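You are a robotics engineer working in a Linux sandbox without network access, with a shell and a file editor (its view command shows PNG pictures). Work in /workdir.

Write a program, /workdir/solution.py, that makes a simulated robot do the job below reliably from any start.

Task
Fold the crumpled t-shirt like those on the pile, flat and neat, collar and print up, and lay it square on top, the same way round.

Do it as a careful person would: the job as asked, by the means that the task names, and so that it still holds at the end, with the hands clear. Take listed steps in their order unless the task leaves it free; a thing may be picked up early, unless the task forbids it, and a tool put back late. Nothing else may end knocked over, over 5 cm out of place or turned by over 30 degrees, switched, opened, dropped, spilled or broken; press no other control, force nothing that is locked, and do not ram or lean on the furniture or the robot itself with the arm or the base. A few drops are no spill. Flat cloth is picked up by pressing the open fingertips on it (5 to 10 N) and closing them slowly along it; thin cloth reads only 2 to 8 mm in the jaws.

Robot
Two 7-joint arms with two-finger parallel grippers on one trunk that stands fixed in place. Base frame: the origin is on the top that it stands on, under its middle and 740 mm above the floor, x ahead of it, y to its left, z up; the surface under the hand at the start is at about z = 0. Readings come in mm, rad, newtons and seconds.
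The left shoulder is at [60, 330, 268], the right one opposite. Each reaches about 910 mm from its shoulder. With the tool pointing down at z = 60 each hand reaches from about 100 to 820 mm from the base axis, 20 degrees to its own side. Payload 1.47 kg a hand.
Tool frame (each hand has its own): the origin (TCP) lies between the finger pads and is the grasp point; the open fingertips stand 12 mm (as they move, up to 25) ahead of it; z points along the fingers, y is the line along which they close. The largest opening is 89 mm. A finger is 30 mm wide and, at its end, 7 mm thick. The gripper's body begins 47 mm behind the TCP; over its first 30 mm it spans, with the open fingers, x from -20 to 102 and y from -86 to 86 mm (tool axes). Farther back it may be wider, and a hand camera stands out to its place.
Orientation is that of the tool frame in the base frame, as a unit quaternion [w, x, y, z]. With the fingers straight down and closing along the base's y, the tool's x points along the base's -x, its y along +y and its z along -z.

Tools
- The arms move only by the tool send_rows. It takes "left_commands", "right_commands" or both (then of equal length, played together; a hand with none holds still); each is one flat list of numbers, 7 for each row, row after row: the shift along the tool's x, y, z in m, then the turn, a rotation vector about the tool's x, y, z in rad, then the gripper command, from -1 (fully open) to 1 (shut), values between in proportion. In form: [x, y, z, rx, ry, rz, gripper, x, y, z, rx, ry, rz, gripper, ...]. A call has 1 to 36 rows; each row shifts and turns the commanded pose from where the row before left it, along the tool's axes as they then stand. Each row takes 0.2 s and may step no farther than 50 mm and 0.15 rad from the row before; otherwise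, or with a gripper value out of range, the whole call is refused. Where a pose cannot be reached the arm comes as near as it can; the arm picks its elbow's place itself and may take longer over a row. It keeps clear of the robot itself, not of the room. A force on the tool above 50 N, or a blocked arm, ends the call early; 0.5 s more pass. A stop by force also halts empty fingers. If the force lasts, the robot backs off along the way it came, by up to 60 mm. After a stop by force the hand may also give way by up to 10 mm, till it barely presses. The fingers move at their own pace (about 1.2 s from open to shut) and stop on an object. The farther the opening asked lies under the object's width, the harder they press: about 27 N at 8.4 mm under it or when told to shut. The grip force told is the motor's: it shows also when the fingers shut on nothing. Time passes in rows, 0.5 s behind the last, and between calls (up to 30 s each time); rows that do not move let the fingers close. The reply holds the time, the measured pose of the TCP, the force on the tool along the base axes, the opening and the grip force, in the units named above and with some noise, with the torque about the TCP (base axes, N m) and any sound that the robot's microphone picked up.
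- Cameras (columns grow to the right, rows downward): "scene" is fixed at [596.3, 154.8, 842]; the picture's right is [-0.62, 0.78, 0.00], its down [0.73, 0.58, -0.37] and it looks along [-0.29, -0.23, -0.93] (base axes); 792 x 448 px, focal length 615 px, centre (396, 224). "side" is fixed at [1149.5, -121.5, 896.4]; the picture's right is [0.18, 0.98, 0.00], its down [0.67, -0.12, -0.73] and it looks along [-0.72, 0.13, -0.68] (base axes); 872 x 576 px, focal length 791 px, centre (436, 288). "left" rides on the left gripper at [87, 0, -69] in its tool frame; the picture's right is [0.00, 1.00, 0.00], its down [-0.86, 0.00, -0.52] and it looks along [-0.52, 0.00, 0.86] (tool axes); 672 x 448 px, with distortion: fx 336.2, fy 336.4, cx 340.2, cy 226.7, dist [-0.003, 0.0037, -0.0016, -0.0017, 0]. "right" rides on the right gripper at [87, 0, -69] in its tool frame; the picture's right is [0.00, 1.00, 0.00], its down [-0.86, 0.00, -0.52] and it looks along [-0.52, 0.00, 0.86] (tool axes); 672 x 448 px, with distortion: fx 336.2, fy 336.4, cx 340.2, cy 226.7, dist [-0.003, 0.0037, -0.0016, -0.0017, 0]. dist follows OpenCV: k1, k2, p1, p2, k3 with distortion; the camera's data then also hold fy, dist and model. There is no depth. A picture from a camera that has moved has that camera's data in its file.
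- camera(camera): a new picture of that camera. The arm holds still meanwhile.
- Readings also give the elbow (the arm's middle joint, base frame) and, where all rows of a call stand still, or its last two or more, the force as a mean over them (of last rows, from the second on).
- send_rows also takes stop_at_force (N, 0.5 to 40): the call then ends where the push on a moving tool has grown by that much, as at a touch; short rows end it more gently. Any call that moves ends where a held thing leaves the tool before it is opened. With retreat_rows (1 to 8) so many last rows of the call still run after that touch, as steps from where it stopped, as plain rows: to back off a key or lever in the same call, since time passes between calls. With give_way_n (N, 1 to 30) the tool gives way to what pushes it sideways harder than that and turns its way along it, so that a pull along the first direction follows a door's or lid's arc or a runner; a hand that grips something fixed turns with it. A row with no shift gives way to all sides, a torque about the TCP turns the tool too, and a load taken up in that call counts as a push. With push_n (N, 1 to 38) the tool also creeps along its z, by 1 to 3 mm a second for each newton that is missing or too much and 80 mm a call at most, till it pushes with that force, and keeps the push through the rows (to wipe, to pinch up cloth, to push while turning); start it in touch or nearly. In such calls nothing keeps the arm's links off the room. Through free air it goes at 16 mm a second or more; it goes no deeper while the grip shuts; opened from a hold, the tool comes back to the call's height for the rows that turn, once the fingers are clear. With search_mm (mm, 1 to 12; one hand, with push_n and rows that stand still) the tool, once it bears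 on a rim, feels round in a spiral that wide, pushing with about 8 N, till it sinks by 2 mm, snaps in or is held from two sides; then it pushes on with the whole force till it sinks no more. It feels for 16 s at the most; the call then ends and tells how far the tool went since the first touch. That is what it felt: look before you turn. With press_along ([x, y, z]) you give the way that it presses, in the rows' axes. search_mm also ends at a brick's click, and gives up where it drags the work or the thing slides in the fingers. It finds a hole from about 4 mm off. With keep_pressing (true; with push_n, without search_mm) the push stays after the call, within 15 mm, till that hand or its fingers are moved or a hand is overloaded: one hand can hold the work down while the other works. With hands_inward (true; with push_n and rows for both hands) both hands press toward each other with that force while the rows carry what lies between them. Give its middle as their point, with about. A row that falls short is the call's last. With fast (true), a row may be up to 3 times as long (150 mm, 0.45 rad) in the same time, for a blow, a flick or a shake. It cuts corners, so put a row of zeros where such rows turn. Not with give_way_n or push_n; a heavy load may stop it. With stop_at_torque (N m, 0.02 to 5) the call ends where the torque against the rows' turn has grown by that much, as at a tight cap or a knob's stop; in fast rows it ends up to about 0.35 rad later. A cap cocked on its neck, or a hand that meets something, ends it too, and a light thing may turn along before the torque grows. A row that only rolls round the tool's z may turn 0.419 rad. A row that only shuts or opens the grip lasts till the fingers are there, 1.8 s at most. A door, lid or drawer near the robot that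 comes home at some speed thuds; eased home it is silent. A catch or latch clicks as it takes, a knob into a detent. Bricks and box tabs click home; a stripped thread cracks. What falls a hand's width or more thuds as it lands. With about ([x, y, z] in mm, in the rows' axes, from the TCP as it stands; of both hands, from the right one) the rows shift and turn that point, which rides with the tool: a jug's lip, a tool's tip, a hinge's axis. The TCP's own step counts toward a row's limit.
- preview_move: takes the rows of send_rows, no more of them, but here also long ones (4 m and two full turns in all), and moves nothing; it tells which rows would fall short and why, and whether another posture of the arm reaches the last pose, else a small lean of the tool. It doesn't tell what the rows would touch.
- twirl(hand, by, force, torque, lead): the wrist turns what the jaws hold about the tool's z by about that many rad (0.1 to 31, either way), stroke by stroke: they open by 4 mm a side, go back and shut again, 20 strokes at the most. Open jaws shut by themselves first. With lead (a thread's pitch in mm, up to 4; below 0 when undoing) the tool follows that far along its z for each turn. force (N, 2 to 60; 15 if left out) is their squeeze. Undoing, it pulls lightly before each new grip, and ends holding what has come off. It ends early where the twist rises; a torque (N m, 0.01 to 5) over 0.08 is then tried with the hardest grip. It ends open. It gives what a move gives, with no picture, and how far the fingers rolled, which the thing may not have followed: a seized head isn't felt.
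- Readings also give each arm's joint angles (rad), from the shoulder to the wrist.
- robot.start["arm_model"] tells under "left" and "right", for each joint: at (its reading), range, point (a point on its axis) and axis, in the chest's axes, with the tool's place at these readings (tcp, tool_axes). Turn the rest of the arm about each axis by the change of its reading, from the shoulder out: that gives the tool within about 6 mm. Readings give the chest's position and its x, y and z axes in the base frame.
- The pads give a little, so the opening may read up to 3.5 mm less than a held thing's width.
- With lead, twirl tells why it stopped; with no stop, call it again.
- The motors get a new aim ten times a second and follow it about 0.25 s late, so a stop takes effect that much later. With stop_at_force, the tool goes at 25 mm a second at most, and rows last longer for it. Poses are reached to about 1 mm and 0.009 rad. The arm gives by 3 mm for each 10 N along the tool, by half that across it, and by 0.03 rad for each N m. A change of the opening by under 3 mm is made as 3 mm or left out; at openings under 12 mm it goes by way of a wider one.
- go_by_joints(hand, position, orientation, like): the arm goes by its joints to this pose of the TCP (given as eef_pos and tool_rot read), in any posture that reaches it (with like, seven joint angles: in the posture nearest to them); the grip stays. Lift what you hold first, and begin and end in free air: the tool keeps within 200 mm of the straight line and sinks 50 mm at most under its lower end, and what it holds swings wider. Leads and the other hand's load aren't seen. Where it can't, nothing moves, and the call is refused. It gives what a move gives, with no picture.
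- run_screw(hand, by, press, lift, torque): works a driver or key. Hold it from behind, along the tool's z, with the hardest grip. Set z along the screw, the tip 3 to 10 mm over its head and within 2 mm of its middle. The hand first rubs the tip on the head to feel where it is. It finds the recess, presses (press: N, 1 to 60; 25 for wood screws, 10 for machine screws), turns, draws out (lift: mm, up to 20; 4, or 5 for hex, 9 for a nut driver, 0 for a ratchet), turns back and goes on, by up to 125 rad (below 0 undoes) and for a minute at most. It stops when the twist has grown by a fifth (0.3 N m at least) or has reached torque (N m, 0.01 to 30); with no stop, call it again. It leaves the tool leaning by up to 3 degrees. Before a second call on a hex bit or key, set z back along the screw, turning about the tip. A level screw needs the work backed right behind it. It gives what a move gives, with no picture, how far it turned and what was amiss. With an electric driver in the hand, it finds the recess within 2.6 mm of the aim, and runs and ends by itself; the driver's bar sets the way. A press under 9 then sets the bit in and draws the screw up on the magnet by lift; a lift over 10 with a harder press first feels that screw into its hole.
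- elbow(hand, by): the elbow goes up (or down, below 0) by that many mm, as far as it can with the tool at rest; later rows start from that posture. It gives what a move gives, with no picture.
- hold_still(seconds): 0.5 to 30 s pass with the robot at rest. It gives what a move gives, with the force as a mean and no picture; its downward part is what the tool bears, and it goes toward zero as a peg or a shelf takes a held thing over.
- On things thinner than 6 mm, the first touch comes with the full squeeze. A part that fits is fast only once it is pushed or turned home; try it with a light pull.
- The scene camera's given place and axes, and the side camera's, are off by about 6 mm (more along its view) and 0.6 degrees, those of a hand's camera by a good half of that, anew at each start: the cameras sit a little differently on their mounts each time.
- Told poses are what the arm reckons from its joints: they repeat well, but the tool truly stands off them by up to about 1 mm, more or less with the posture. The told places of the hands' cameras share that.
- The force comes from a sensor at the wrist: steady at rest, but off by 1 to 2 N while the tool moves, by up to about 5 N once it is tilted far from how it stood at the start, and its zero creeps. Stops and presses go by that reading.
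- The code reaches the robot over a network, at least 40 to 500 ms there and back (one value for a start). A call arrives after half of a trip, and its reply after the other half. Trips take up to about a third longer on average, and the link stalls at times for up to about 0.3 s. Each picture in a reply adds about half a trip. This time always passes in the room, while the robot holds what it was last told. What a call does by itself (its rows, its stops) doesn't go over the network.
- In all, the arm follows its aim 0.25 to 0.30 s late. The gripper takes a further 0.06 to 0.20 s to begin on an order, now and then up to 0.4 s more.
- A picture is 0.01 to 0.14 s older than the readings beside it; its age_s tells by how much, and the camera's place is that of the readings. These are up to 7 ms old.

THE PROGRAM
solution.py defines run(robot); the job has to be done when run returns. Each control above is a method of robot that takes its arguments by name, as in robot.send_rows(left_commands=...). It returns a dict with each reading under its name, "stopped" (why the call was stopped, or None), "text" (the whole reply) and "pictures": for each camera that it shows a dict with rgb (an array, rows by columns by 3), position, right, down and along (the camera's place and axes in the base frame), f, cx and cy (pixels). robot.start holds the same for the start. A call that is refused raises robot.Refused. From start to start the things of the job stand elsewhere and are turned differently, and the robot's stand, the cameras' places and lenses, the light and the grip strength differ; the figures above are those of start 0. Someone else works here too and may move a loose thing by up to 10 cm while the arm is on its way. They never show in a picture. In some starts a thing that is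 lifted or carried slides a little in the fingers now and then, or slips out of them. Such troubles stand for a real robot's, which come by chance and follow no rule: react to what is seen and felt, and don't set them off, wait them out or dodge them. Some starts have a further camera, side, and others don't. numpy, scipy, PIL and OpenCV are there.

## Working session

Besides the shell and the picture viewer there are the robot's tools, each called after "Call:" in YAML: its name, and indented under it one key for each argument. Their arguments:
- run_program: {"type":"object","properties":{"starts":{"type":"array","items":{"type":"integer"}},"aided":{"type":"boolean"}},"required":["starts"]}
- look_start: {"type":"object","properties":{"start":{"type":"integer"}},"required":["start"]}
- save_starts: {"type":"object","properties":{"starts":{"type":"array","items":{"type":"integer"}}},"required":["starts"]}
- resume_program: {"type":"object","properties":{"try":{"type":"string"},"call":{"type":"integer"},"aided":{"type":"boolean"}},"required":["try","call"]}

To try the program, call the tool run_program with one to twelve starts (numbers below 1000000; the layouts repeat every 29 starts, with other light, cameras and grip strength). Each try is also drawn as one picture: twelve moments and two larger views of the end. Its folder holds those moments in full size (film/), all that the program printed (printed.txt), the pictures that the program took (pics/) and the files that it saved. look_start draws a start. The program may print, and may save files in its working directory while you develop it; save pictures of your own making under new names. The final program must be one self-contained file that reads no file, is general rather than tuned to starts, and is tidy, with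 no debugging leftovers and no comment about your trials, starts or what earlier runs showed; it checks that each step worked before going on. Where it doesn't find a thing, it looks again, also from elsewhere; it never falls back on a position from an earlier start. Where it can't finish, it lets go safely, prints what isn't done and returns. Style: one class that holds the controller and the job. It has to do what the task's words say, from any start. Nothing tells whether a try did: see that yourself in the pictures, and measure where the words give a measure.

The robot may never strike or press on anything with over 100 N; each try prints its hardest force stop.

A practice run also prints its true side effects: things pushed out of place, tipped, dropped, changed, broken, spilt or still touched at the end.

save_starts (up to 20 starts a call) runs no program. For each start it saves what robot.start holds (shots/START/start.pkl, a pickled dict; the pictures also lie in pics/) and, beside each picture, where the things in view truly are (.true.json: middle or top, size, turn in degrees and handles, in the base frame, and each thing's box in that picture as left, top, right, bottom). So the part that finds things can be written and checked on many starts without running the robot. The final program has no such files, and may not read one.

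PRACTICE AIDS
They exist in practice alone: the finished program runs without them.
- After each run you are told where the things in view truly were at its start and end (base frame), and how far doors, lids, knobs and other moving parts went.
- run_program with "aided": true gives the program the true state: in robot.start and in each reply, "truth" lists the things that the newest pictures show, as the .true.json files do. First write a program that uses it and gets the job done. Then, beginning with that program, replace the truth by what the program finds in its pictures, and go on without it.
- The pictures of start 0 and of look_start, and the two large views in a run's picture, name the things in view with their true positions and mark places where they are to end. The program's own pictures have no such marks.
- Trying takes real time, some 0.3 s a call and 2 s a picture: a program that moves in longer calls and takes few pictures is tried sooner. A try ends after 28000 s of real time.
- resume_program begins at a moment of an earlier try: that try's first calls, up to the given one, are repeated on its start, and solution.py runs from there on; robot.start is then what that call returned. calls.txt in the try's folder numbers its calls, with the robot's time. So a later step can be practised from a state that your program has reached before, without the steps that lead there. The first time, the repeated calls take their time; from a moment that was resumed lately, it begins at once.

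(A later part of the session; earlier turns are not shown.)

View /tmp/o.png

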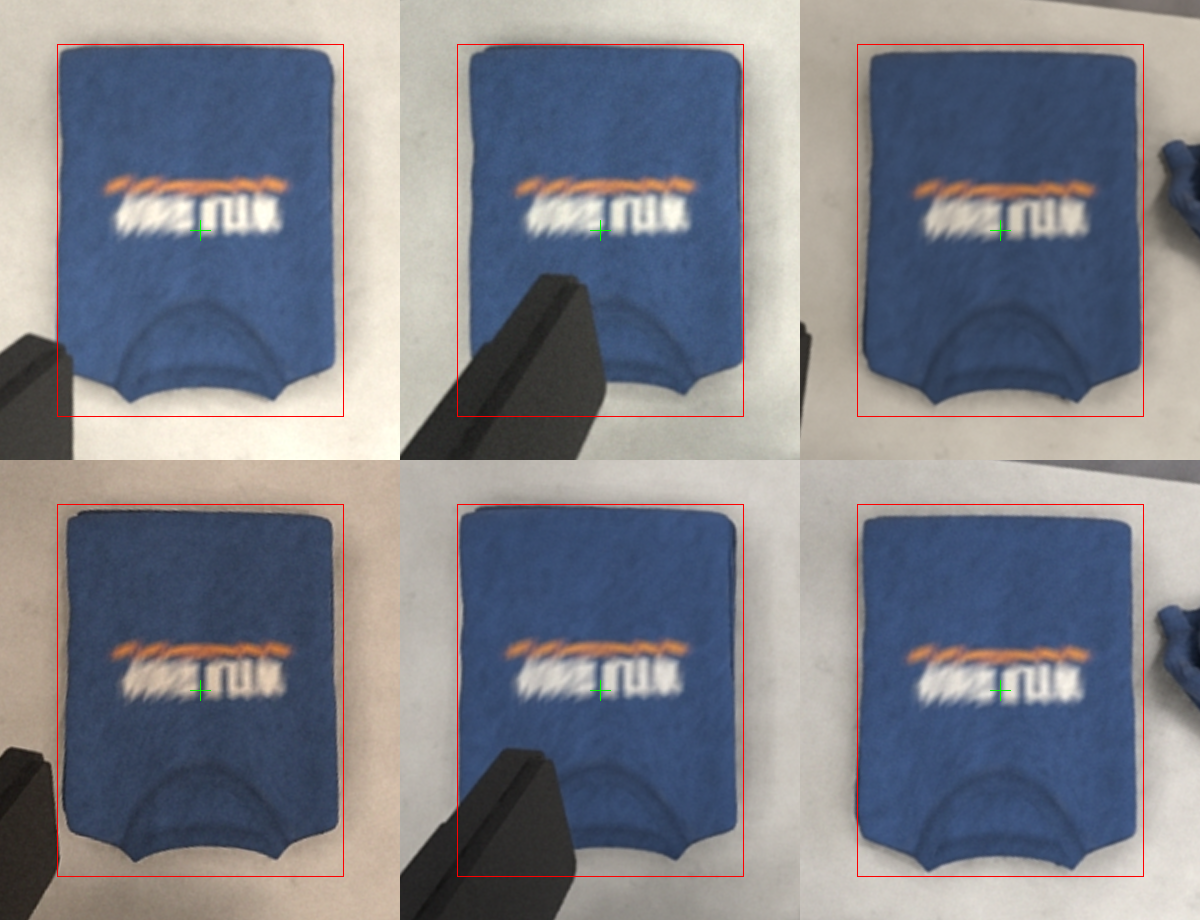

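```bash
cd /workdir; ls; ls w dev runs | head -100; wc -l w/*.py dev/*.py
```

```text
dev
pics
runs
shots
solution.py
start0
w
dev:
base.py
e1.py
e2.py
e3.py
geo.py
kin.py
layouts.json
m.png
m_scene.png
m_side.png
m_top.png
mont.py
ortho.py
sides.py
t1.py
t2.py
t3.py
top.txt

runs:
003_start18
004_start0
005_start0
005_start17
005_start23
005_start29
006_start0
006_start13
006_start17
006_start23
006_start25
006_start26
006_start29
007_start29
008_start0
010_start0
010_start13
010_start17
010_start23
010_start26
010_start29
010_start42
010_start46
010_start52
010_start55
010_start58
010_start81

w:
a.txt
b.txt
core.py
exp1.py
m.png
mock
mock.py
  253 w/core.py
  437 w/exp1.py
  156 w/mock.py
  120 dev/base.py
   17 dev/e1.py
   48 dev/e2.py
   63 dev/e3.py
   20 dev/geo.py
   35 dev/kin.py
   19 dev/mont.py
   22 dev/ortho.py
   11 dev/sides.py
   15 dev/t1.py
   27 dev/t2.py
   43 dev/t3.py
 1286 total
```

```bash
cd /workdir; cat w/core.py
```

```text
import time
import cv2
import numpy as np
from scipy.spatial.transform import Rotation

HANDS = ("left", "right")
UP = np.array([0.0, 0.0, 1.0])
TIP = 24.0


def unit(azimuth):
    a = np.radians(azimuth)
    return np.stack([np.cos(a), np.sin(a)], -1)


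def azimuth(v):
    v = np.asarray(v, float)
    return np.degrees(np.arctan2(v[..., 1], v[..., 0]))


def wrap(angle):
    return (angle + 180.0) % 360.0 - 180.0


def at(xy, z):
    return np.array([xy[0], xy[1], z], float)


def norm(v):
    return np.linalg.norm(v, axis=-1)


def other(hand):
    return HANDS[hand == "left"]


class Setback(Exception):
    pass


class Core:
    def __init__(self, robot):
        self.robot = robot
        self.now = robot.start
        self.grip = {h: 89.0 if robot.start[h + "_width"] > 60 else 0.0 for h in HANDS}
        chest = np.array(robot.start["chest axes"], float).T
        self.shoulder, self.turn = {}, {}
        for h in HANDS:
            model = robot.start["arm_model"][h]
            self.shoulder[h] = chest @ model["point"][0] + robot.start["chest position"]
            self.turn[h] = np.sign(model["axis"][0][2])
        self.file = open("log.txt", "a")
        self.t0 = time.time()
        self.calls = 0

    def log(self, *a):
        print(f"[{self.calls}] t={self.now['clock']:.0f} w={time.time()-self.t0:.0f}", *a, file=self.file, flush=True)

    def call(self, name, **kw):
        reply = getattr(self.robot, name)(**kw)
        self.calls += 1
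        if "left_eef_pos" in reply:
            self.now = reply
            self.log("   ", name, reply["stopped"] or "", *[f"|{h[0]} {np.round(self.tip(h)).astype(int).tolist()} w={self.width(h)} F={reply[h+'_ft_force']} q={np.round(reply[h+'_joint angles'],1).tolist()}" for h in HANDS])
            for line in reply.get("text", "").split("\n"):
                if any(k in line for k in ("reach", "sound", "short", "slip")):
                    self.log("    !", line)
        return reply

    # ---- arm geometry
    def axes(self, hand):
        w, x, y, z = self.now[hand + "_tool_rot"]
        return Rotation.from_quat([x, y, z, w])

    def tip(self, hand):
        return np.array(self.now[hand + "_eef_pos"], float) + self.axes(hand).apply([0, 0, TIP])

    def width(self, hand):
        return self.now[hand + "_width"]

    def bearing(self, hand, point):
        return azimuth(np.asarray(point)[..., :2] - self.shoulder[hand][:2])

    def state(self, hand):
        """[x, y, z, heading, lean x, lean y] of a hand."""
        axes = self.axes(hand)
        z = axes.apply(UP)
        lean = unit(azimuth(z)) * np.degrees(np.arccos(np.clip(-z[2], -1, 1)))
        x = self.tilt(lean).inv().apply(axes.apply([1, 0, 0]))
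        tip = self.tip(hand)
        bearing = self.bearing(hand, tip)
        return np.r_[tip, bearing + wrap(azimuth(x) - bearing), lean]

    @staticmethod
    def tilt(lean):
        lean = np.radians(lean)
        return Rotation.from_rotvec(np.stack([lean[..., 1], -lean[..., 0], 0 * lean[..., 0]], -1))

    def wrist(self, hand, tip, lean):
        angle = np.radians(norm(lean))[..., None]
        z = np.concatenate([np.radians(lean) * np.sinc(angle / np.pi), -np.cos(angle)], -1)
        flange = tip - (247 + TIP) * z
        side = unit(self.bearing(hand, tip - 100 * z) + 90)
        offset = np.cross(z, np.concatenate([side, 0 * angle], -1))
        return flange - 76 * offset / np.maximum(norm(offset), 1e-6)[..., None], flange

    def strain(self, hand, tip, lean):
        """By how many mm the wrist is outside the shell where the arm moves freely."""
        d = self.wrist(hand, tip, lean)[0] - self.shoulder[hand]
        return (np.maximum(norm(d) - 612, 0) + np.maximum(205 - norm(d), 0)
                + np.maximum(np.minimum(150 - norm(d[..., :2]), 260 - d[..., 2]), 0))

    def reachable(self, hand, states):
        """The states with as much lean added, away from the shoulder or toward it, as the reach asks."""
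        states = np.array(states, float, ndmin=2)
        extra = np.arange(-35.0, 120.0)
        lean = states[:, None, 4:] + extra[:, None] * unit(self.bearing(hand, states))[:, None]
        strain = self.strain(hand, states[:, None, :3], lean)
        best = np.argmin(strain + 0.25 * np.abs(extra), 1)
        rows = np.arange(len(states))
        states[:, 4:] = lean[rows, best]
        return states, strain[rows, best]

    def poses(self, states):
        axes = self.tilt(states[:, 4:]) * Rotation.from_euler("zx", np.c_[-states[:, 3], 180 + 0 * states[:, 3]], degrees=True)
        return states[:, :3] - axes.apply([0, 0, TIP]), axes

    def body(self, hand, states):
        """Centres and radii of spheres that cover the arm."""
        tcp, axes = self.poses(states)
        wrist, flange = self.wrist(hand, states[:, :3], states[:, 4:])
        shoulder = self.shoulder[hand] + 0 * wrist
        d = wrist - shoulder
        reach = np.minimum(norm(d), 648)
        pitch = np.arctan2(d[:, 2], norm(d[:, :2])) + np.arccos(np.clip((298 ** 2 + reach ** 2 - 351 ** 2) / (596 * reach), -1, 1))
        elbow = shoulder + 298 * np.c_[unit(azimuth(d)) * np.cos(pitch)[:, None], np.sin(pitch)]
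        links = ((shoulder * [1, 1, 0.1], shoulder, 4, 66), (shoulder, elbow, 5, 68), (elbow, wrist, 6, 58),
                 (flange, flange + (tcp - flange) * 0.7, 4, 46))
        centres = [a + (b - a) * t for a, b, n, _ in links for t in np.linspace(0, 1, n)]
        radii = [r for _, _, n, r in links for _ in range(n)]
        for point, radius in (((0, 45, -55), 32), ((0, -45, -55), 32), ((82, 0, -72), 32), ((0, 0, 0), 28)):
            centres.append(tcp + axes.apply(point))
            radii.append(radius)
        return np.stack(centres, 1), np.array(radii)

    def clearance(self, left, right):
        (a, ra), (b, rb) = self.body("left", left), self.body("right", right)
        gap = (norm(a[:, :, None] - b[:, None]) - ra[:, None] - rb).min((1, 2))
        for c, r in ((a, ra), (b, rb)):
            gap = np.minimum(gap, (norm(c[..., :2]) - r - np.where(c[..., 2] < 130, 55, 25)).min(1))
        return gap

    # ---- motion
    def move(self, paths, step=47.0, rest=0, exact=True, **options):
        """Run the hands together through their way points (states), in straight lines."""
        count = max(len(p) for p in paths.values())
        last = {h: self.state(h) for h in paths}
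        tracks = {h: [last[h][None]] for h in paths}
        for k in range(count):
            dense, effort = {}, 1e-6
            for h, path in paths.items():
                goal = np.array(path[min(k, len(path) - 1)], float)
                bearing = self.bearing(h, goal)
                goal[3] = bearing + wrap(goal[3] - bearing)
                dense[h] = self.reachable(h, np.linspace(last[h], goal, 41))[0]
                if k == 0:
                    dense[h][0] = last[h]
                last[h] = goal
                tcp, axes = self.poses(dense[h])
                effort = np.maximum(effort, np.maximum(norm(np.diff(tcp, axis=0)) / step, (axes[:-1].inv() * axes[1:]).magnitude() / 0.14))
            effort = np.r_[0, np.cumsum(effort)]
            marks = np.linspace(0, effort[-1], int(np.ceil(effort[-1])) + 1)[1:]
            for h in paths:
                tracks[h].append(np.stack([np.interp(marks, effort, column) for column in dense[h].T], 1))
        tracks = {h: np.vstack(t + [t[-1][-1:]] * rest)[1:] for h, t in tracks.items()}
        total = len(next(iter(tracks.values())))
        for part in np.array_split(np.arange(total), -(-total // 35)):
            reply = self.call("send_rows", **self.rows({h: t[part] for h, t in tracks.items()}), **options)
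            if reply["stopped"]:
                if "stop_at_force" in options:
                    return False
                raise Setback("a move was stopped: %s" % reply["stopped"])
            miss = max(norm(self.tip(h) - t[part[-1], :3]) for h, t in tracks.items())
            if miss > 12:
                self.log("MISS", round(miss))
                if exact:
                    raise Setback("a hand fell short of its goal")
                return False
        return True

    def rows(self, tracks):
        rows = {}
        for h, track in tracks.items():
            tcp, axes = self.poses(track)
            here, turned, rows[h] = np.array(self.now[h + "_eef_pos"], float), self.axes(h), []
            for k in range(len(track)):
                shift, turn = turned.inv().apply(tcp[k] - here), (turned.inv() * axes[k]).as_rotvec()
                shift, turn = shift * min(1, 49.8 / max(norm(shift), 1e-9)), turn * min(1, 0.149 / max(norm(turn), 1e-9))
                rows[h].append([*shift / 1000, *turn, 1 - self.grip[h] / 44.5])
                here, turned = here + turned.apply(shift), turned * Rotation.from_rotvec(turn)
        return {h + "_commands": [float(v) for row in r for v in row] for h, r in rows.items()}

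    def fingers(self, openings, **options):
        commands = {h + "_commands": [float(v) for w in ws for v in (0, 0, 0, 0, 0, 0, 1 - w / 44.5)] for h, ws in openings.items()}
        self.grip.update({h: ws[-1] for h, ws in openings.items()})
        return self.call("send_rows", **commands, **options)

    def swing(self, hand, goal):
        """Go by the joints, into the posture with the elbow up and the wrist unwound."""
        state = self.reachable(hand, goal)[0]
        tcp, axes = self.poses(state)
        x, y, z, w = axes.as_quat()[0]
        bearing = self.bearing(hand, goal)
        like = [np.radians(bearing) * self.turn[hand], 0, 0, 1.7, 0, 1.0, np.radians(wrap(state[0, 3] - bearing)) * -self.turn[hand]]
        self.call("go_by_joints", hand=hand, position=tcp[0].tolist(), orientation=[float(v) for v in (w, x, y, z)], like=[float(v) for v in like])

    # ---- pictures
    def picture(self, camera):
        reply = self.call("camera", camera=camera)
        for t in reply.get("truth", []):
            if "work" in t["name"]:
                self.truth = t
                self.log("   truth", camera, np.round(t["own_corners"]).astype(int).tolist(), np.round(t["neck"]).astype(int).tolist(), t["lies_open"])
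        return reply["pictures"][camera]

    @staticmethod
    def project(picture, points):
        d = points - np.asarray(picture["position"])
        depth = np.maximum(d @ np.asarray(picture["along"]), 1e-3)
        x, y = d @ np.asarray(picture["right"]) / depth, d @ np.asarray(picture["down"]) / depth
        k1, k2, p1, p2, k3 = picture.get("dist", (0,) * 5)
        r2 = np.minimum(x * x + y * y, 4)
        s = 1 + k1 * r2 + k2 * r2 ** 2 + k3 * r2 ** 3
        x, y = x * s + 2 * p1 * x * y + p2 * (r2 + 2 * x * x), y * s + p1 * (r2 + 2 * y * y) + 2 * p2 * x * y
        return x * picture["f"] + picture["cx"], y * picture.get("fy", picture["f"]) + picture["cy"]

    def sample(self, picture, points):
        """Colours at a grid of points, relative to the table's, and which of them the camera sees."""
        rgb = cv2.GaussianBlur(picture["rgb"].astype(np.float32), (0, 0), 0.7)
        rows, columns = rgb.shape[:2]
        grey = rgb.mean(2)
        pale = rgb[(grey >= np.percentile(grey, 70)) & (grey <= np.percentile(grey, 92))]
        rgb /= np.median(pale, 0)
        fingers = (rgb.max(2) < 0.42) & (rgb[..., 2] < 1.35 * rgb[..., 0] + 0.02)
        fingers[:int(0.58 * rows)] = False
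        fingers = cv2.dilate(cv2.morphologyEx(fingers.astype(np.uint8), cv2.MORPH_OPEN, np.ones((5, 5))), np.ones((11, 11)))
        u, v = (c.astype(np.float32) for c in self.project(picture, points))
        seen = cv2.remap(fingers, u, v, cv2.INTER_NEAREST, borderValue=1) == 0
        return cv2.remap(rgb, u, v, cv2.INTER_LINEAR), seen

    @staticmethod
    def is_cloth(rgb):
        return (rgb[..., 2] > 1.45 * rgb[..., 0] + 0.02)
```

```bash
cd /workdir; cat w/exp1.py
```

```text
RES = 3.0
W2, HALF, LONG = 228.0, 143.0, 372.0


class Exp(Core):
    def picture(self, camera):
        reply = self.call("camera", camera=camera)
        self.note(reply, camera)
        return reply["pictures"][camera]

    def note(self, reply, camera=""):
        for t in reply.get("truth", []):
            if "work" in t["name"]:
                self.truth = t
                self.log("   truth", camera, np.round(t["own_corners"]).astype(int).tolist(), np.round(t["neck"]).astype(int).tolist(), t["lies_open"])
            if "folded" in t["name"] and not hasattr(self, "pile"):
                self.pile, self.yaw = np.array(t["centre"][:2]), t["yaw"]

    def side(self, tag):
        self.picture("side")
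        self.log("SIDE", tag)

    def view(self, hands, tag, z=4):
        xs, ys = np.arange(900, 0, -RES), np.arange(800, -700, -RES)
        self.grid = np.stack(np.meshgrid(xs, ys, indexing="ij"), -1)
        points = np.dstack([self.grid, np.full(self.grid.shape[:2], z)])
        cloth, top, best = np.zeros(points.shape[:2], bool), np.zeros(points.shape, np.float32), np.full(points.shape[:2], 1e9)
        for h in hands:
            p = self.picture(h)
            rgb, seen = self.sample(p, points)
            cloth |= seen & self.is_cloth(rgb)
            d = np.where(seen, norm(self.grid - np.asarray(p["position"])[:2]), 1e9)
            top[d < best], best = rgb[d < best], np.minimum(d, best)
        d = self.grid - self.pile
        cloth &= ~((np.abs(d @ unit(self.yaw)) < 175) & (np.abs(d @ unit(self.yaw - 90)) < 215))
        cloth = cv2.morphologyEx(cloth.astype(np.uint8), cv2.MORPH_OPEN, np.ones((3, 3)))
        n, labels, stats, _ = cv2.connectedComponentsWithStats(cloth)
        self.top = np.clip(top[..., ::-1] * 220, 0, 255).astype(np.uint8).copy()
        self.name = f"v{self.calls:03d}_{tag}.png"
        self.mark([])
        if n < 2:
            self.mask = cloth
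            return None
        self.mask = (labels == 1 + np.argmax(stats[1:, 4])).astype(np.uint8)
        return self.grid[self.mask > 0]

    def mark(self, points):
        for p in points:
            cv2.circle(self.top, (int((800 - p[1]) / RES), int((900 - p[0]) / RES)), 3, (0, 0, 255), -1)
        cv2.imwrite(self.name, self.top)

    def on(self, p):
        i, j = int(round((900 - p[0]) / RES)), int(round((800 - p[1]) / RES))
        return 0 <= i < self.mask.shape[0] and 0 <= j < self.mask.shape[1] and self.mask[i, j] > 0

    def edge(self, p, d, far=500):
        """The last cloth point from p along d."""
        hits = [s for s in np.arange(0, far, 2.0) if self.on(p + d * s)]
        if not hits:
            raise Setback("no cloth on the line")
        return p + d * hits[-1]

    def over(self, h, xy, z=435):
        """State from which the camera looks straight down on xy."""
        b = self.bearing(h, xy)
        return np.r_[np.asarray(xy) - unit(b) * 27, z, b, unit(b) * 31]

    def tidy(self, h):
        q = self.now[h + "_joint angles"]
        if abs(q[2]) > 1.0 or abs(q[4]) > 1.4:
            self.swing(h, self.state(h))

    def look(self, tag, centre=None):
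        c = self.O - self.b * 70 if centre is None else centre
        self.grip = {h: 89 for h in HANDS}
        self.move({h: [self.over(h, c + self.a * s * 200)] for h, s in zip(HANDS, (1, -1))}, rest=1)
        for h in HANDS:
            self.tidy(h)
        return self.view(HANDS, tag)

    def stance(self, h, xy, closing, later=(), floor=0, lean=None):
        out = []
        for psi, cost in [(closing + side + skew, abs(skew) * 1.2) for side in (90, -90) for skew in (0, -20, 20)]:
            for t in ([-15, -8, 0, 10, 20, 30, 38, 45, 52] if lean is None else [lean]):
                b = self.bearing(h, xy)
                s = np.r_[xy, floor + 3, b + wrap(psi - b), unit(psi) * t]
                rolls = [abs(s[3] - b)] + [abs(s[3] + turn - self.bearing(h, p)) for p, turn in later]
                out.append((cost + self.strain(h, s[:3], s[4:]) * 3 + abs(t) + max(max(rolls) - 100, 0) * 0.3 + max(max(rolls) - 150, 0) * 10, s))
        return sorted(out, key=lambda c: c[0])[:24]

    def pinch(self, options, opening=42, force=7):
        """options: {hand: [(cost, state)]}"""
        sets = {h: options.get(h, [(0, self.state(h))]) for h in HANDS}
        combos = [(a, b) for a in sets["left"] for b in sets["right"]]
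        gap = self.clearance(np.array([a[1] for a, _ in combos]), np.array([b[1] for _, b in combos]))
        k = int(np.argmin([a[0] + b[0] for a, b in combos] + np.maximum(90 - gap, 0) * 0.3 + np.maximum(25 - gap, 0) * 5))
        goal = {h: s[1] for h, s in zip(HANDS, combos[k]) if h in options}
        self.log("PINCH", {h: np.round(s).tolist() for h, s in goal.items()}, "gap", round(gap[k]))
        self.mark([s[:2] for s in goal.values()])
        todo = dict(goal)
        for attempt in range(3):
            w = opening + 14 * attempt
            self.grip.update({h: w for h in todo})
            lift = lambda s, z: s + np.r_[0, 0, z + 15 * np.sin(np.radians(norm(s[4:]))), 0, 0, 0]
            self.move({h: [lift(s, 70), lift(s, self.clear)] for h, s in todo.items()})
            extra = {}
            if len(todo) == 1:
                h = next(iter(todo))
                extra["press_along"] = self.axes(h).inv().apply(-UP).tolist()
            self.fingers({h: [w] * 5 + list(np.linspace(w, 0, 6)[1:]) + [0] for h in todo}, push_n=force + 1.5 * attempt, **extra)
            todo = {h: s for h, s in todo.items() if self.width(h) < 0.8}
            if not todo:
                return
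            self.log("EMPTY PINCH", list(todo))
            self.picture(next(iter(todo)))
        raise Setback("the pinch stays empty")

    def check(self, hands=HANDS):
        for h in hands:
            if self.width(h) < 0.8:
                raise Setback(h + " lost the cloth")

    def release(self, hands, opening=36):
        self.fingers({h: [opening] for h in hands})
        self.move({h: [self.state(h) + np.r_[-self.axes(h).apply(UP)[:2] * 60, 90, 0, 0, 0]] for h in hands})

    def pair(self):
        l, r = self.tip("left"), self.tip("right")
        return np.r_[(l + r) / 2, 90 + wrap(azimuth(l - r) - 90), norm((l - r)[:2])]

    def carry(self, ways, lean=(0, 0), toe=0, **options):
        """ways: (xy, z, azimuth, span[, lean]) of the pair of hands."""
        last = self.pair()
        offset = {h: self.state(h)[3] - last[3] for h in HANDS}
        paths = {h: [] for h in HANDS}
        for way in ways:
            goal = np.r_[way[0], way[1], last[3] if way[2] is None else way[2], last[4] if way[3] is None else way[3]]
            n = int(abs(goal[3] - last[3]) // 18) + 1
            for p in np.linspace(last, goal, n + 1)[1:]:
                for h, s in zip(HANDS, (0.5, -0.5)):
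                    pref = way[4] if len(way) > 4 else lean
                    paths[h].append(np.r_[p[:2] + unit(p[3]) * p[4] * s, p[2], p[3] + offset[h], pref - unit(p[3]) * toe * 2 * s])
            last = goal
        gap = self.clearance(*[self.reachable(h, paths[h])[0] for h in HANDS])
        if gap.min() < 30:
            self.log("GAP", np.round(gap).tolist())
        return self.move(paths, **options)

    def spread(self, most):
        p = self.pair()
        if not self.carry([(p[:2], p[2], None, most)], step=25, stop_at_force=4.0):
            self.log("TAUT at", self.pair()[4])
        return self.pair()[4] - 22

    def hang_length(self, h):
        p, top = self.picture(other(h)), self.tip(h)
        across = unit(azimuth(top - np.asarray(p["position"])) + 90)
        zs, ss = np.arange(top[2], -40, -4.0), np.arange(-170, 170, 4.0)
        points = np.dstack([top[0] + ss * across[0] + 0 * zs[:, None], top[1] + ss * across[1] + 0 * zs[:, None], zs[:, None] + 0 * ss])
        rgb, seen = self.sample(p, points)
        eye = np.asarray(p["position"])
        d = (eye + (points - eye) * ((eye[2] - 20) / np.maximum(eye[2] - points[..., 2:], 1)))[..., :2] - self.pile
        seen &= ~((np.abs(d @ unit(self.yaw)) < 215) & (np.abs(d @ unit(self.yaw - 90)) < 215))
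        cloth = cv2.morphologyEx((seen & self.is_cloth(rgb)).astype(np.uint8), cv2.MORPH_OPEN, np.ones((2, 2)))
        n, labels, stats, _ = cv2.connectedComponentsWithStats(cloth)
        cv2.imwrite(f"h{self.calls:03d}.png", np.clip(rgb[..., ::-1] * 220, 0, 255).astype(np.uint8))
        if n < 2:
            return 380.0
        k = 1 + np.argmax(stats[1:, 4])
        return float(np.clip(4.0 * (stats[k, 1] + stats[k, 3]), 380, 740))

    def take_lowest(self, h, first):
        g, s = other(h), 1 if h == "right" else -1
        C, d = self.O - self.b * 30 + self.a * s * 40, -self.a * s
        here = self.state(h)
        watch = C - d * 380 - self.b * 60
        look = azimuth(C - watch)
        self.grip[g] = 89
        self.move({h: [np.r_[here[:2], 330, here[3], 0, 0], np.r_[C, 800, self.bearing(h, C), 0, 0]],
                   g: [np.r_[self.state(g)[:2], 480, self.state(g)[3:]], np.r_[watch, 500, look, unit(look) * 84]]}, rest=3)
        self.check([h])
        length = self.hang_length(h)
        self.log("LENGTH", length)
        self.side("hang")
        psi = self.state(h)[3]
        end = C + d * (0.68 * length + 20)
        psi2 = self.bearing(h, end)
        self.move({h: [np.r_[C, min(length + 40, 800), psi, 0, 0], np.r_[C + d * 200, 0.85 * length, psi2, 0, 0], np.r_[end, 0.45 * length, psi2, 0, 0]],
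                   g: [self.state(g), self.state(g), self.over(g, C - d * 80 - self.b * 30, 330)]}, rest=1)
        points = self.view([g], "tip")
        if points is None:
            raise Setback("no tip")
        along = points @ d
        tip = points[along < along.min() + 7].mean(0)
        near = points[norm(points - tip) < 45]
        inward = near.mean(0) - tip
        inward /= norm(inward)
        self.pinch({g: self.stance(g, tip + inward * 16, azimuth(inward) + 90)})
        self.picture(g)
        return length

    def unfold(self):
        h, c = self.V["hand"], np.array(self.truth["centre"][:2])
        self.grip[h] = 58
        b = self.bearing(h, c)
        self.move({h: [np.r_[c, 180, b, 0, 0], np.r_[c, 45, b, 0, 0]], other(h): [self.over(other(h), self.O + self.a * (400 if h == "right" else -330) - self.b * 60, 470)]})
        self.fingers({h: [0]})
        if self.width(h) < 0.8:
            self.pinch({h: self.stance(h, c, b + 90)})
        self.check([h])
        for k in range(4):
            length = self.take_lowest(h, k == 0)
            if k and length > 640:
                break
            self.fingers({h: [70]})
            h = other(h)
        # diagonal
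        O, a, b = self.O, self.a, self.b
        g = other(h)
        self.move({g: [self.state(g) + [0, 0, 200, 0, 0, 0]]})
        self.move({k: [np.r_[O + b * 20 + a * s * 280, 500, 90 * s, 0, 0]] for k, s in zip(HANDS, (1, -1))})
        span = self.spread(730)
        self.side("diagonal")
        corners = np.array(self.truth["own_corners"])
        hem = min(HANDS, key=lambda k: norm(corners[:2] - self.tip(k)).min())
        self.log("HEM in", hem, "span", span)
        sign = self.V["first"]
        self.carry([(O - b * sign * 170, 470, 90, span), (O + b * sign * 30, 330, 90, span), (O + b * sign * 190, 150, 90, span)], lean=-b * sign * 15)
        self.check()
        self.picture("left"), self.picture("right")
        g = other(hem)
        self.release([g], 60)
        self.grip[g] = 89
        self.move({g: [self.over(g, O - b * sign * 100 + a * (100 if g == "left" else -100), 400)]}, rest=1)
        self.tidy(g)
        points = self.view([g], "diag")
        along = points @ b * sign
        tip = points[along < along.min() + 12].mean(0)
        self.pinch({g: self.stance(g, tip + b * sign * 20, 90)})
        self.side("sleeve")
        self.move({k: [self.state(k) + [0, 0, 150, 0, 0, 0]] for k in HANDS})
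        self.move({k: [np.r_[O - b * 0 + a * s * 190, 660, self.bearing(k, O) * 0.5 + 45 * s, 0, 0]] for k, s in zip(HANDS, (1, -1))})
        span = self.spread(630)
        self.check()
        self.side("side hold")
        self.log("SIDE span", span)
        self.drape(-1, span, 580)

    def drape(self, sign, span, depth, flap=False):
        """Lay the hanging shirt by moving toward sign*b, the trailing side seam near the strip's other side."""
        O, e = self.O, self.b * sign
        shift = 165 if flap else 200
        tail = O - e * (shift + depth - 2 * W2)
        free = 175 if sign < 0 else 215
        ways = [(tail - e * 30, depth + 45, 90, span), (tail + e * 160, depth - 90, 90, span)]
        if flap:
            ways += [(O + e * (2 * W2 - shift - 2 * HALF + 2 * HALF - 87 - 45), 120, 90, span), (O + e * (2 * W2 - shift - 87 - 5), 75, 90, span), (O + e * (2 * W2 - shift - 87 - 72), 22, 90, span, (0, 0))]
        else:
            ways += [(O + e * free, 150, 90, span), (O + e * free, 50, 90, span - 15)]
        self.carry(ways, lean=-e * 12)
        self.release(HANDS, 50)

    def frame(self):
        """Face, trailing hem corner and axes from the truth."""
        c, neck = np.array(self.truth["own_corners"])[:, :2], np.array(self.truth["neck"][:2])
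        return c, neck

    def side_frame(self, e):
        """The hem corner on side e, the way to the collar, the way inward, and whether the print is up."""
        c, neck = self.frame()
        k = int(np.argmax(c[:2] @ e))
        d = neck - c[k]
        hand = np.sign(np.cross(at(d, 0), at(-e, 0))[2])
        along = unit(azimuth(d) - hand * np.degrees(np.arcsin(W2 / max(norm(d), 600))))
        return c[k], along, unit(azimuth(along) + hand * 90), (hand > 0) == (k == 0)

    def pinch_pair(self, p, q, closing, **kw):
        if (p - q) @ self.a < 0:
            p, q = q, p
        self.pinch({"left": self.stance("left", p, closing), "right": self.stance("right", q, closing)}, **kw)
        self.picture("left"), self.picture("right")

    def line_points(self, corner, along, inward, offset):
        start = corner + inward * offset + along * 300
        top, bottom = self.edge(start, along), self.edge(start, -along)
        return top - along * 17, bottom + along * 15

    def job(self):
        O, a, b, V = self.O, self.a, self.b, self.V
        self.clear = 16
        self.unfold()
        self.look("drape1"); self.side("drape1")
        corner, along, inward, up = self.side_frame(b)
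        self.log("FRAME", corner, along, inward, up)
        top, _ = self.line_points(corner, along, inward, 20)
        self.pinch_pair(top, corner + along * 16 + inward * 20, azimuth(inward), opening=V["w"])
        p = self.pair()
        want = V["way"] != "D"
        sign = 1 if up == want else -1
        self.carry([(p[:2] - b * 130, 250, None, p[4] - 6), (O, 600, 90, None)], rest=2)
        self.check()
        self.side("side hold 2")
        self.drape(sign, self.pair()[4], 505, flap=not want)
        self.look("drape2"); self.side("drape2")
        e = -b * sign
        corner, along, inward, up = self.side_frame(e)
        self.log("FRAME", corner, along, inward, up)
        self.tucks(corner, along, inward, e)
        self.look("end", self.place - a * 150 - b * 60); self.side("end")
        if V["beside"]:
            self.nudge(self.place, 0, 340, 95, 40)
        else:
            self.nudge(self.place, 40, 30, 20)
        self.look("nudged", self.pile - a * 150 - b * 60); self.side("nudged")

    def tucks(self, corner, along, inward, e):
        O, a, b, V = self.O, self.a, self.b, self.V
        tip = V["w"] / 2
        self.pinch_pair(*self.line_points(corner, along, inward, W2 - HALF), azimuth(inward), opening=V["w"])
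        p = self.pair()
        span = p[4] - 3
        back = -e * V["lean"]
        ways = [(p[:2] - e * 150, 220, None, span), (O - e * 60, 500, 90, span)]
        self.carry(ways, rest=2)
        self.check()
        self.side("line hold")
        if V["way"] == "S":
            z = 2 * HALF - tip + 5
            self.carry([(O + e * 70, 465, 90, span), (O - e * (HALF + 55), z + 25, 90, span)])
            self.side("S first leg")
            self.carry([(O - e * (HALF + 10), z, 90, span), (O - e * 80, 165, 90, span, back), (O + e * (HALF - tip), 14, 90, span, back)])
            self.side("S laid")
            self.release(HANDS)
        else:
            self.carry([(O - e * 300, 450, 90, span), (O - e * 200, 330, 90, span), (O - e * 90, 170, 90, span, back), (O + e * (HALF - tip + 25), 14, 90, span, back)])
            self.side("laid 1")
            self.release(HANDS)
            self.look("tuck1")
            edges = [self.edge(O + a * s, e, 260) for s in (-170, 170)]
            along = edges[1] - edges[0]
            along /= norm(along)
            n = unit(azimuth(along) + 90) * np.sign(unit(azimuth(along) + 90) @ e)
            mid = (edges[0] + edges[1]) / 2 - n * (2 * HALF)
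            self.pinch_pair(self.edge(mid, along) - along * 16, self.edge(mid, -along) + along * 16, azimuth(n), opening=V["w"])
            p = self.pair()
            self.carry([(p[:2] + n * 150, 180, None, p[4] - 3), (p[:2] + n * 230, 165, None, None, -back)])
            self.side("tuck 2 up")
            self.carry([(p[:2] + n * tip, 14, None, None, -back)])
            self.side("laid 2")
            self.release(HANDS)
        points = self.look("strip"); self.side("strip")
        centre, along, length = self.strip(points)
        collar = centre + along * length / 2
        self.transfer(collar - along * LONG, along, "cross")

    def strip(self, points):
        centre, size, angle = cv2.minAreaRect(points.astype(np.float32))
        along = unit(angle if size[0] > size[1] else angle + 90)
        along = along * np.sign((np.array(self.truth["neck"][:2]) - centre) @ along)
        self.log("STRIP", np.round(centre), np.round(size), azimuth(along))
        return np.array(centre), along, max(size)

    def transfer(self, mid, along, tag):
        """Pinch both edges at mid (along: toward the collar) and lay the hanging shirt on the pile."""
        V = self.V
        u, v = unit(self.yaw), unit(self.yaw - 90)
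        self.place, floor = (self.pile - u * 340, 0) if V["beside"] else (self.pile, 40)
        left = unit(azimuth(along) - 90)
        ends = {"left": self.edge(mid, left, 200) - left * V["in"], "right": self.edge(mid, -left, 200) + left * V["in"]}
        turn = self.yaw - (90 + wrap(azimuth(left) - 90))
        goal = {"left": self.place + v * 170 + u * 125, "right": self.place + v * 170 - u * 125}
        closing = azimuth(along) + (90 if V["edge"] else 0)
        self.pinch({h: self.stance(h, ends[h], closing, [(goal[h], turn)]) for h in HANDS}, opening=V["w"], force=V["f"])
        self.picture("left"), self.picture("right")
        p = self.pair()
        span, tip = p[4] - 2, 12 if V["edge"] else V["w"] / 2
        hang = LONG - tip + floor
        self.carry([(p[:2] - along * 20, 200, p[3] + turn * 0.08, span), (p[:2] - along * 40, hang + 35, p[3] + turn * 0.3, span)], rest=2, toe=12, exact=False)
        self.check()
        self.side("cross hold")
        start = self.place - v * (LONG / 2 + V["drag"])
        self.carry([((p[:2] + start) / 2 + self.b * 60, hang + 35, self.yaw, span), (start - v * 10, hang + 25, self.yaw, span)], rest=2, toe=12, exact=False)
        self.side("over pile")
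        end = self.place + v * (LONG / 2 - tip)
        self.carry([(start + v * 30, hang - 10, self.yaw, span), ((start + end) / 2 + v * 10, (hang + floor) / 2 + 5, self.yaw, span)], toe=8)
        self.side("half laid")
        self.carry([(end, floor + 26, self.yaw, span)], exact=False)
        self.side("laid on pile")
        self.release(HANDS, 30)

    def nudge(self, centre, floor, by, lift, rise=0):
        u = unit(self.yaw)
        self.move({"right": [self.over("right", self.O - self.a * 150)]})
        self.pinch({"left": self.stance("left", centre + u * (HALF - 14), self.yaw + (0 if self.V["edge"] else 90), floor=floor + 10)}, opening=self.V["w"], force=self.V["f"])
        self.picture("left")
        s = self.state("left")
        self.move({"left": [s + np.r_[0, 0, lift, 0, 0, 0], s + np.r_[u * by / 2, lift, 0, 0, 0]]})
        self.side("nudge half")
        self.move({"left": [s + np.r_[u * by * 0.8, lift, 0, 0, 0], s + np.r_[u * by, rise + 12, 0, 0, 0]]})
        self.release(["left"], 30)


def run(robot):
    key = round(robot.start["pictures"]["scene"]["position"][0])
    base = dict(beside=False, hand="left", way="T", w=42, lean=15, first=-1, f=7, edge=False, drag=40)
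    base["in"] = 18
    table = {596: dict(way="S"), 558: dict(way="T", hand="right"), 655: dict(way="T", beside=True, edge=True, w=50), 218: dict(hand="right", way="S", w=56, lean=28, first=1), 549: dict(way="T", w=30, f=10, lean=28),
             557: dict(way="T", w=56, edge=True, first=1), 590: dict(way="T", w=56, f=10, beside=True), 572: dict(way="S", w=30, lean=0, edge=True),
             663: dict(way="T", w=56, f=10, lean=0, drag=80), 556: dict(way="T", lean=28, first=1), 623: dict(way="T", edge=True, f=10, drag=15), 515: dict(way="S", w=70, f=5, drag=15)}
    x = Exp(robot)
    x.V = dict(base, **table.get(key, {}))
    x.log("variant", x.V)
    x.note(robot.start)
    for h, s in zip(HANDS, (1, -1)):
        x.swing(h, x.over(h, [400, 230 * s], 520))
    x.picture("left"), x.picture("right")
    x.a, x.b = unit(90), unit(0)
    reach = 143 * abs(np.sin(np.radians(x.yaw))) + 186 * abs(np.cos(np.radians(x.yaw)))
    x.O = np.array([455.0 if x.pile[1] > 470 else 475.0, min(x.pile[1] - reach - 35 - 320, -50)])
    for attempt in range(2):
        try:
            x.job()
            print("done", x.V)
            return
        except Exception as error:
            import traceback
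            x.log(traceback.format_exc())
            x.side("failure")
            print("failed:", round(x.now["clock"]), error, x.V)
            if x.now["clock"] > 100:
                return
            x.move({h: [np.r_[x.O + x.a * s * 150, 250, x.bearing(h, x.O), 0, 0]] for h, s in zip(HANDS, (1, -1))}, exact=False)
            x.release(HANDS, 70)
            points = x.look("again")
            x.truth["centre"] = points[np.argmin(norm(points - points.mean(0)))]
```

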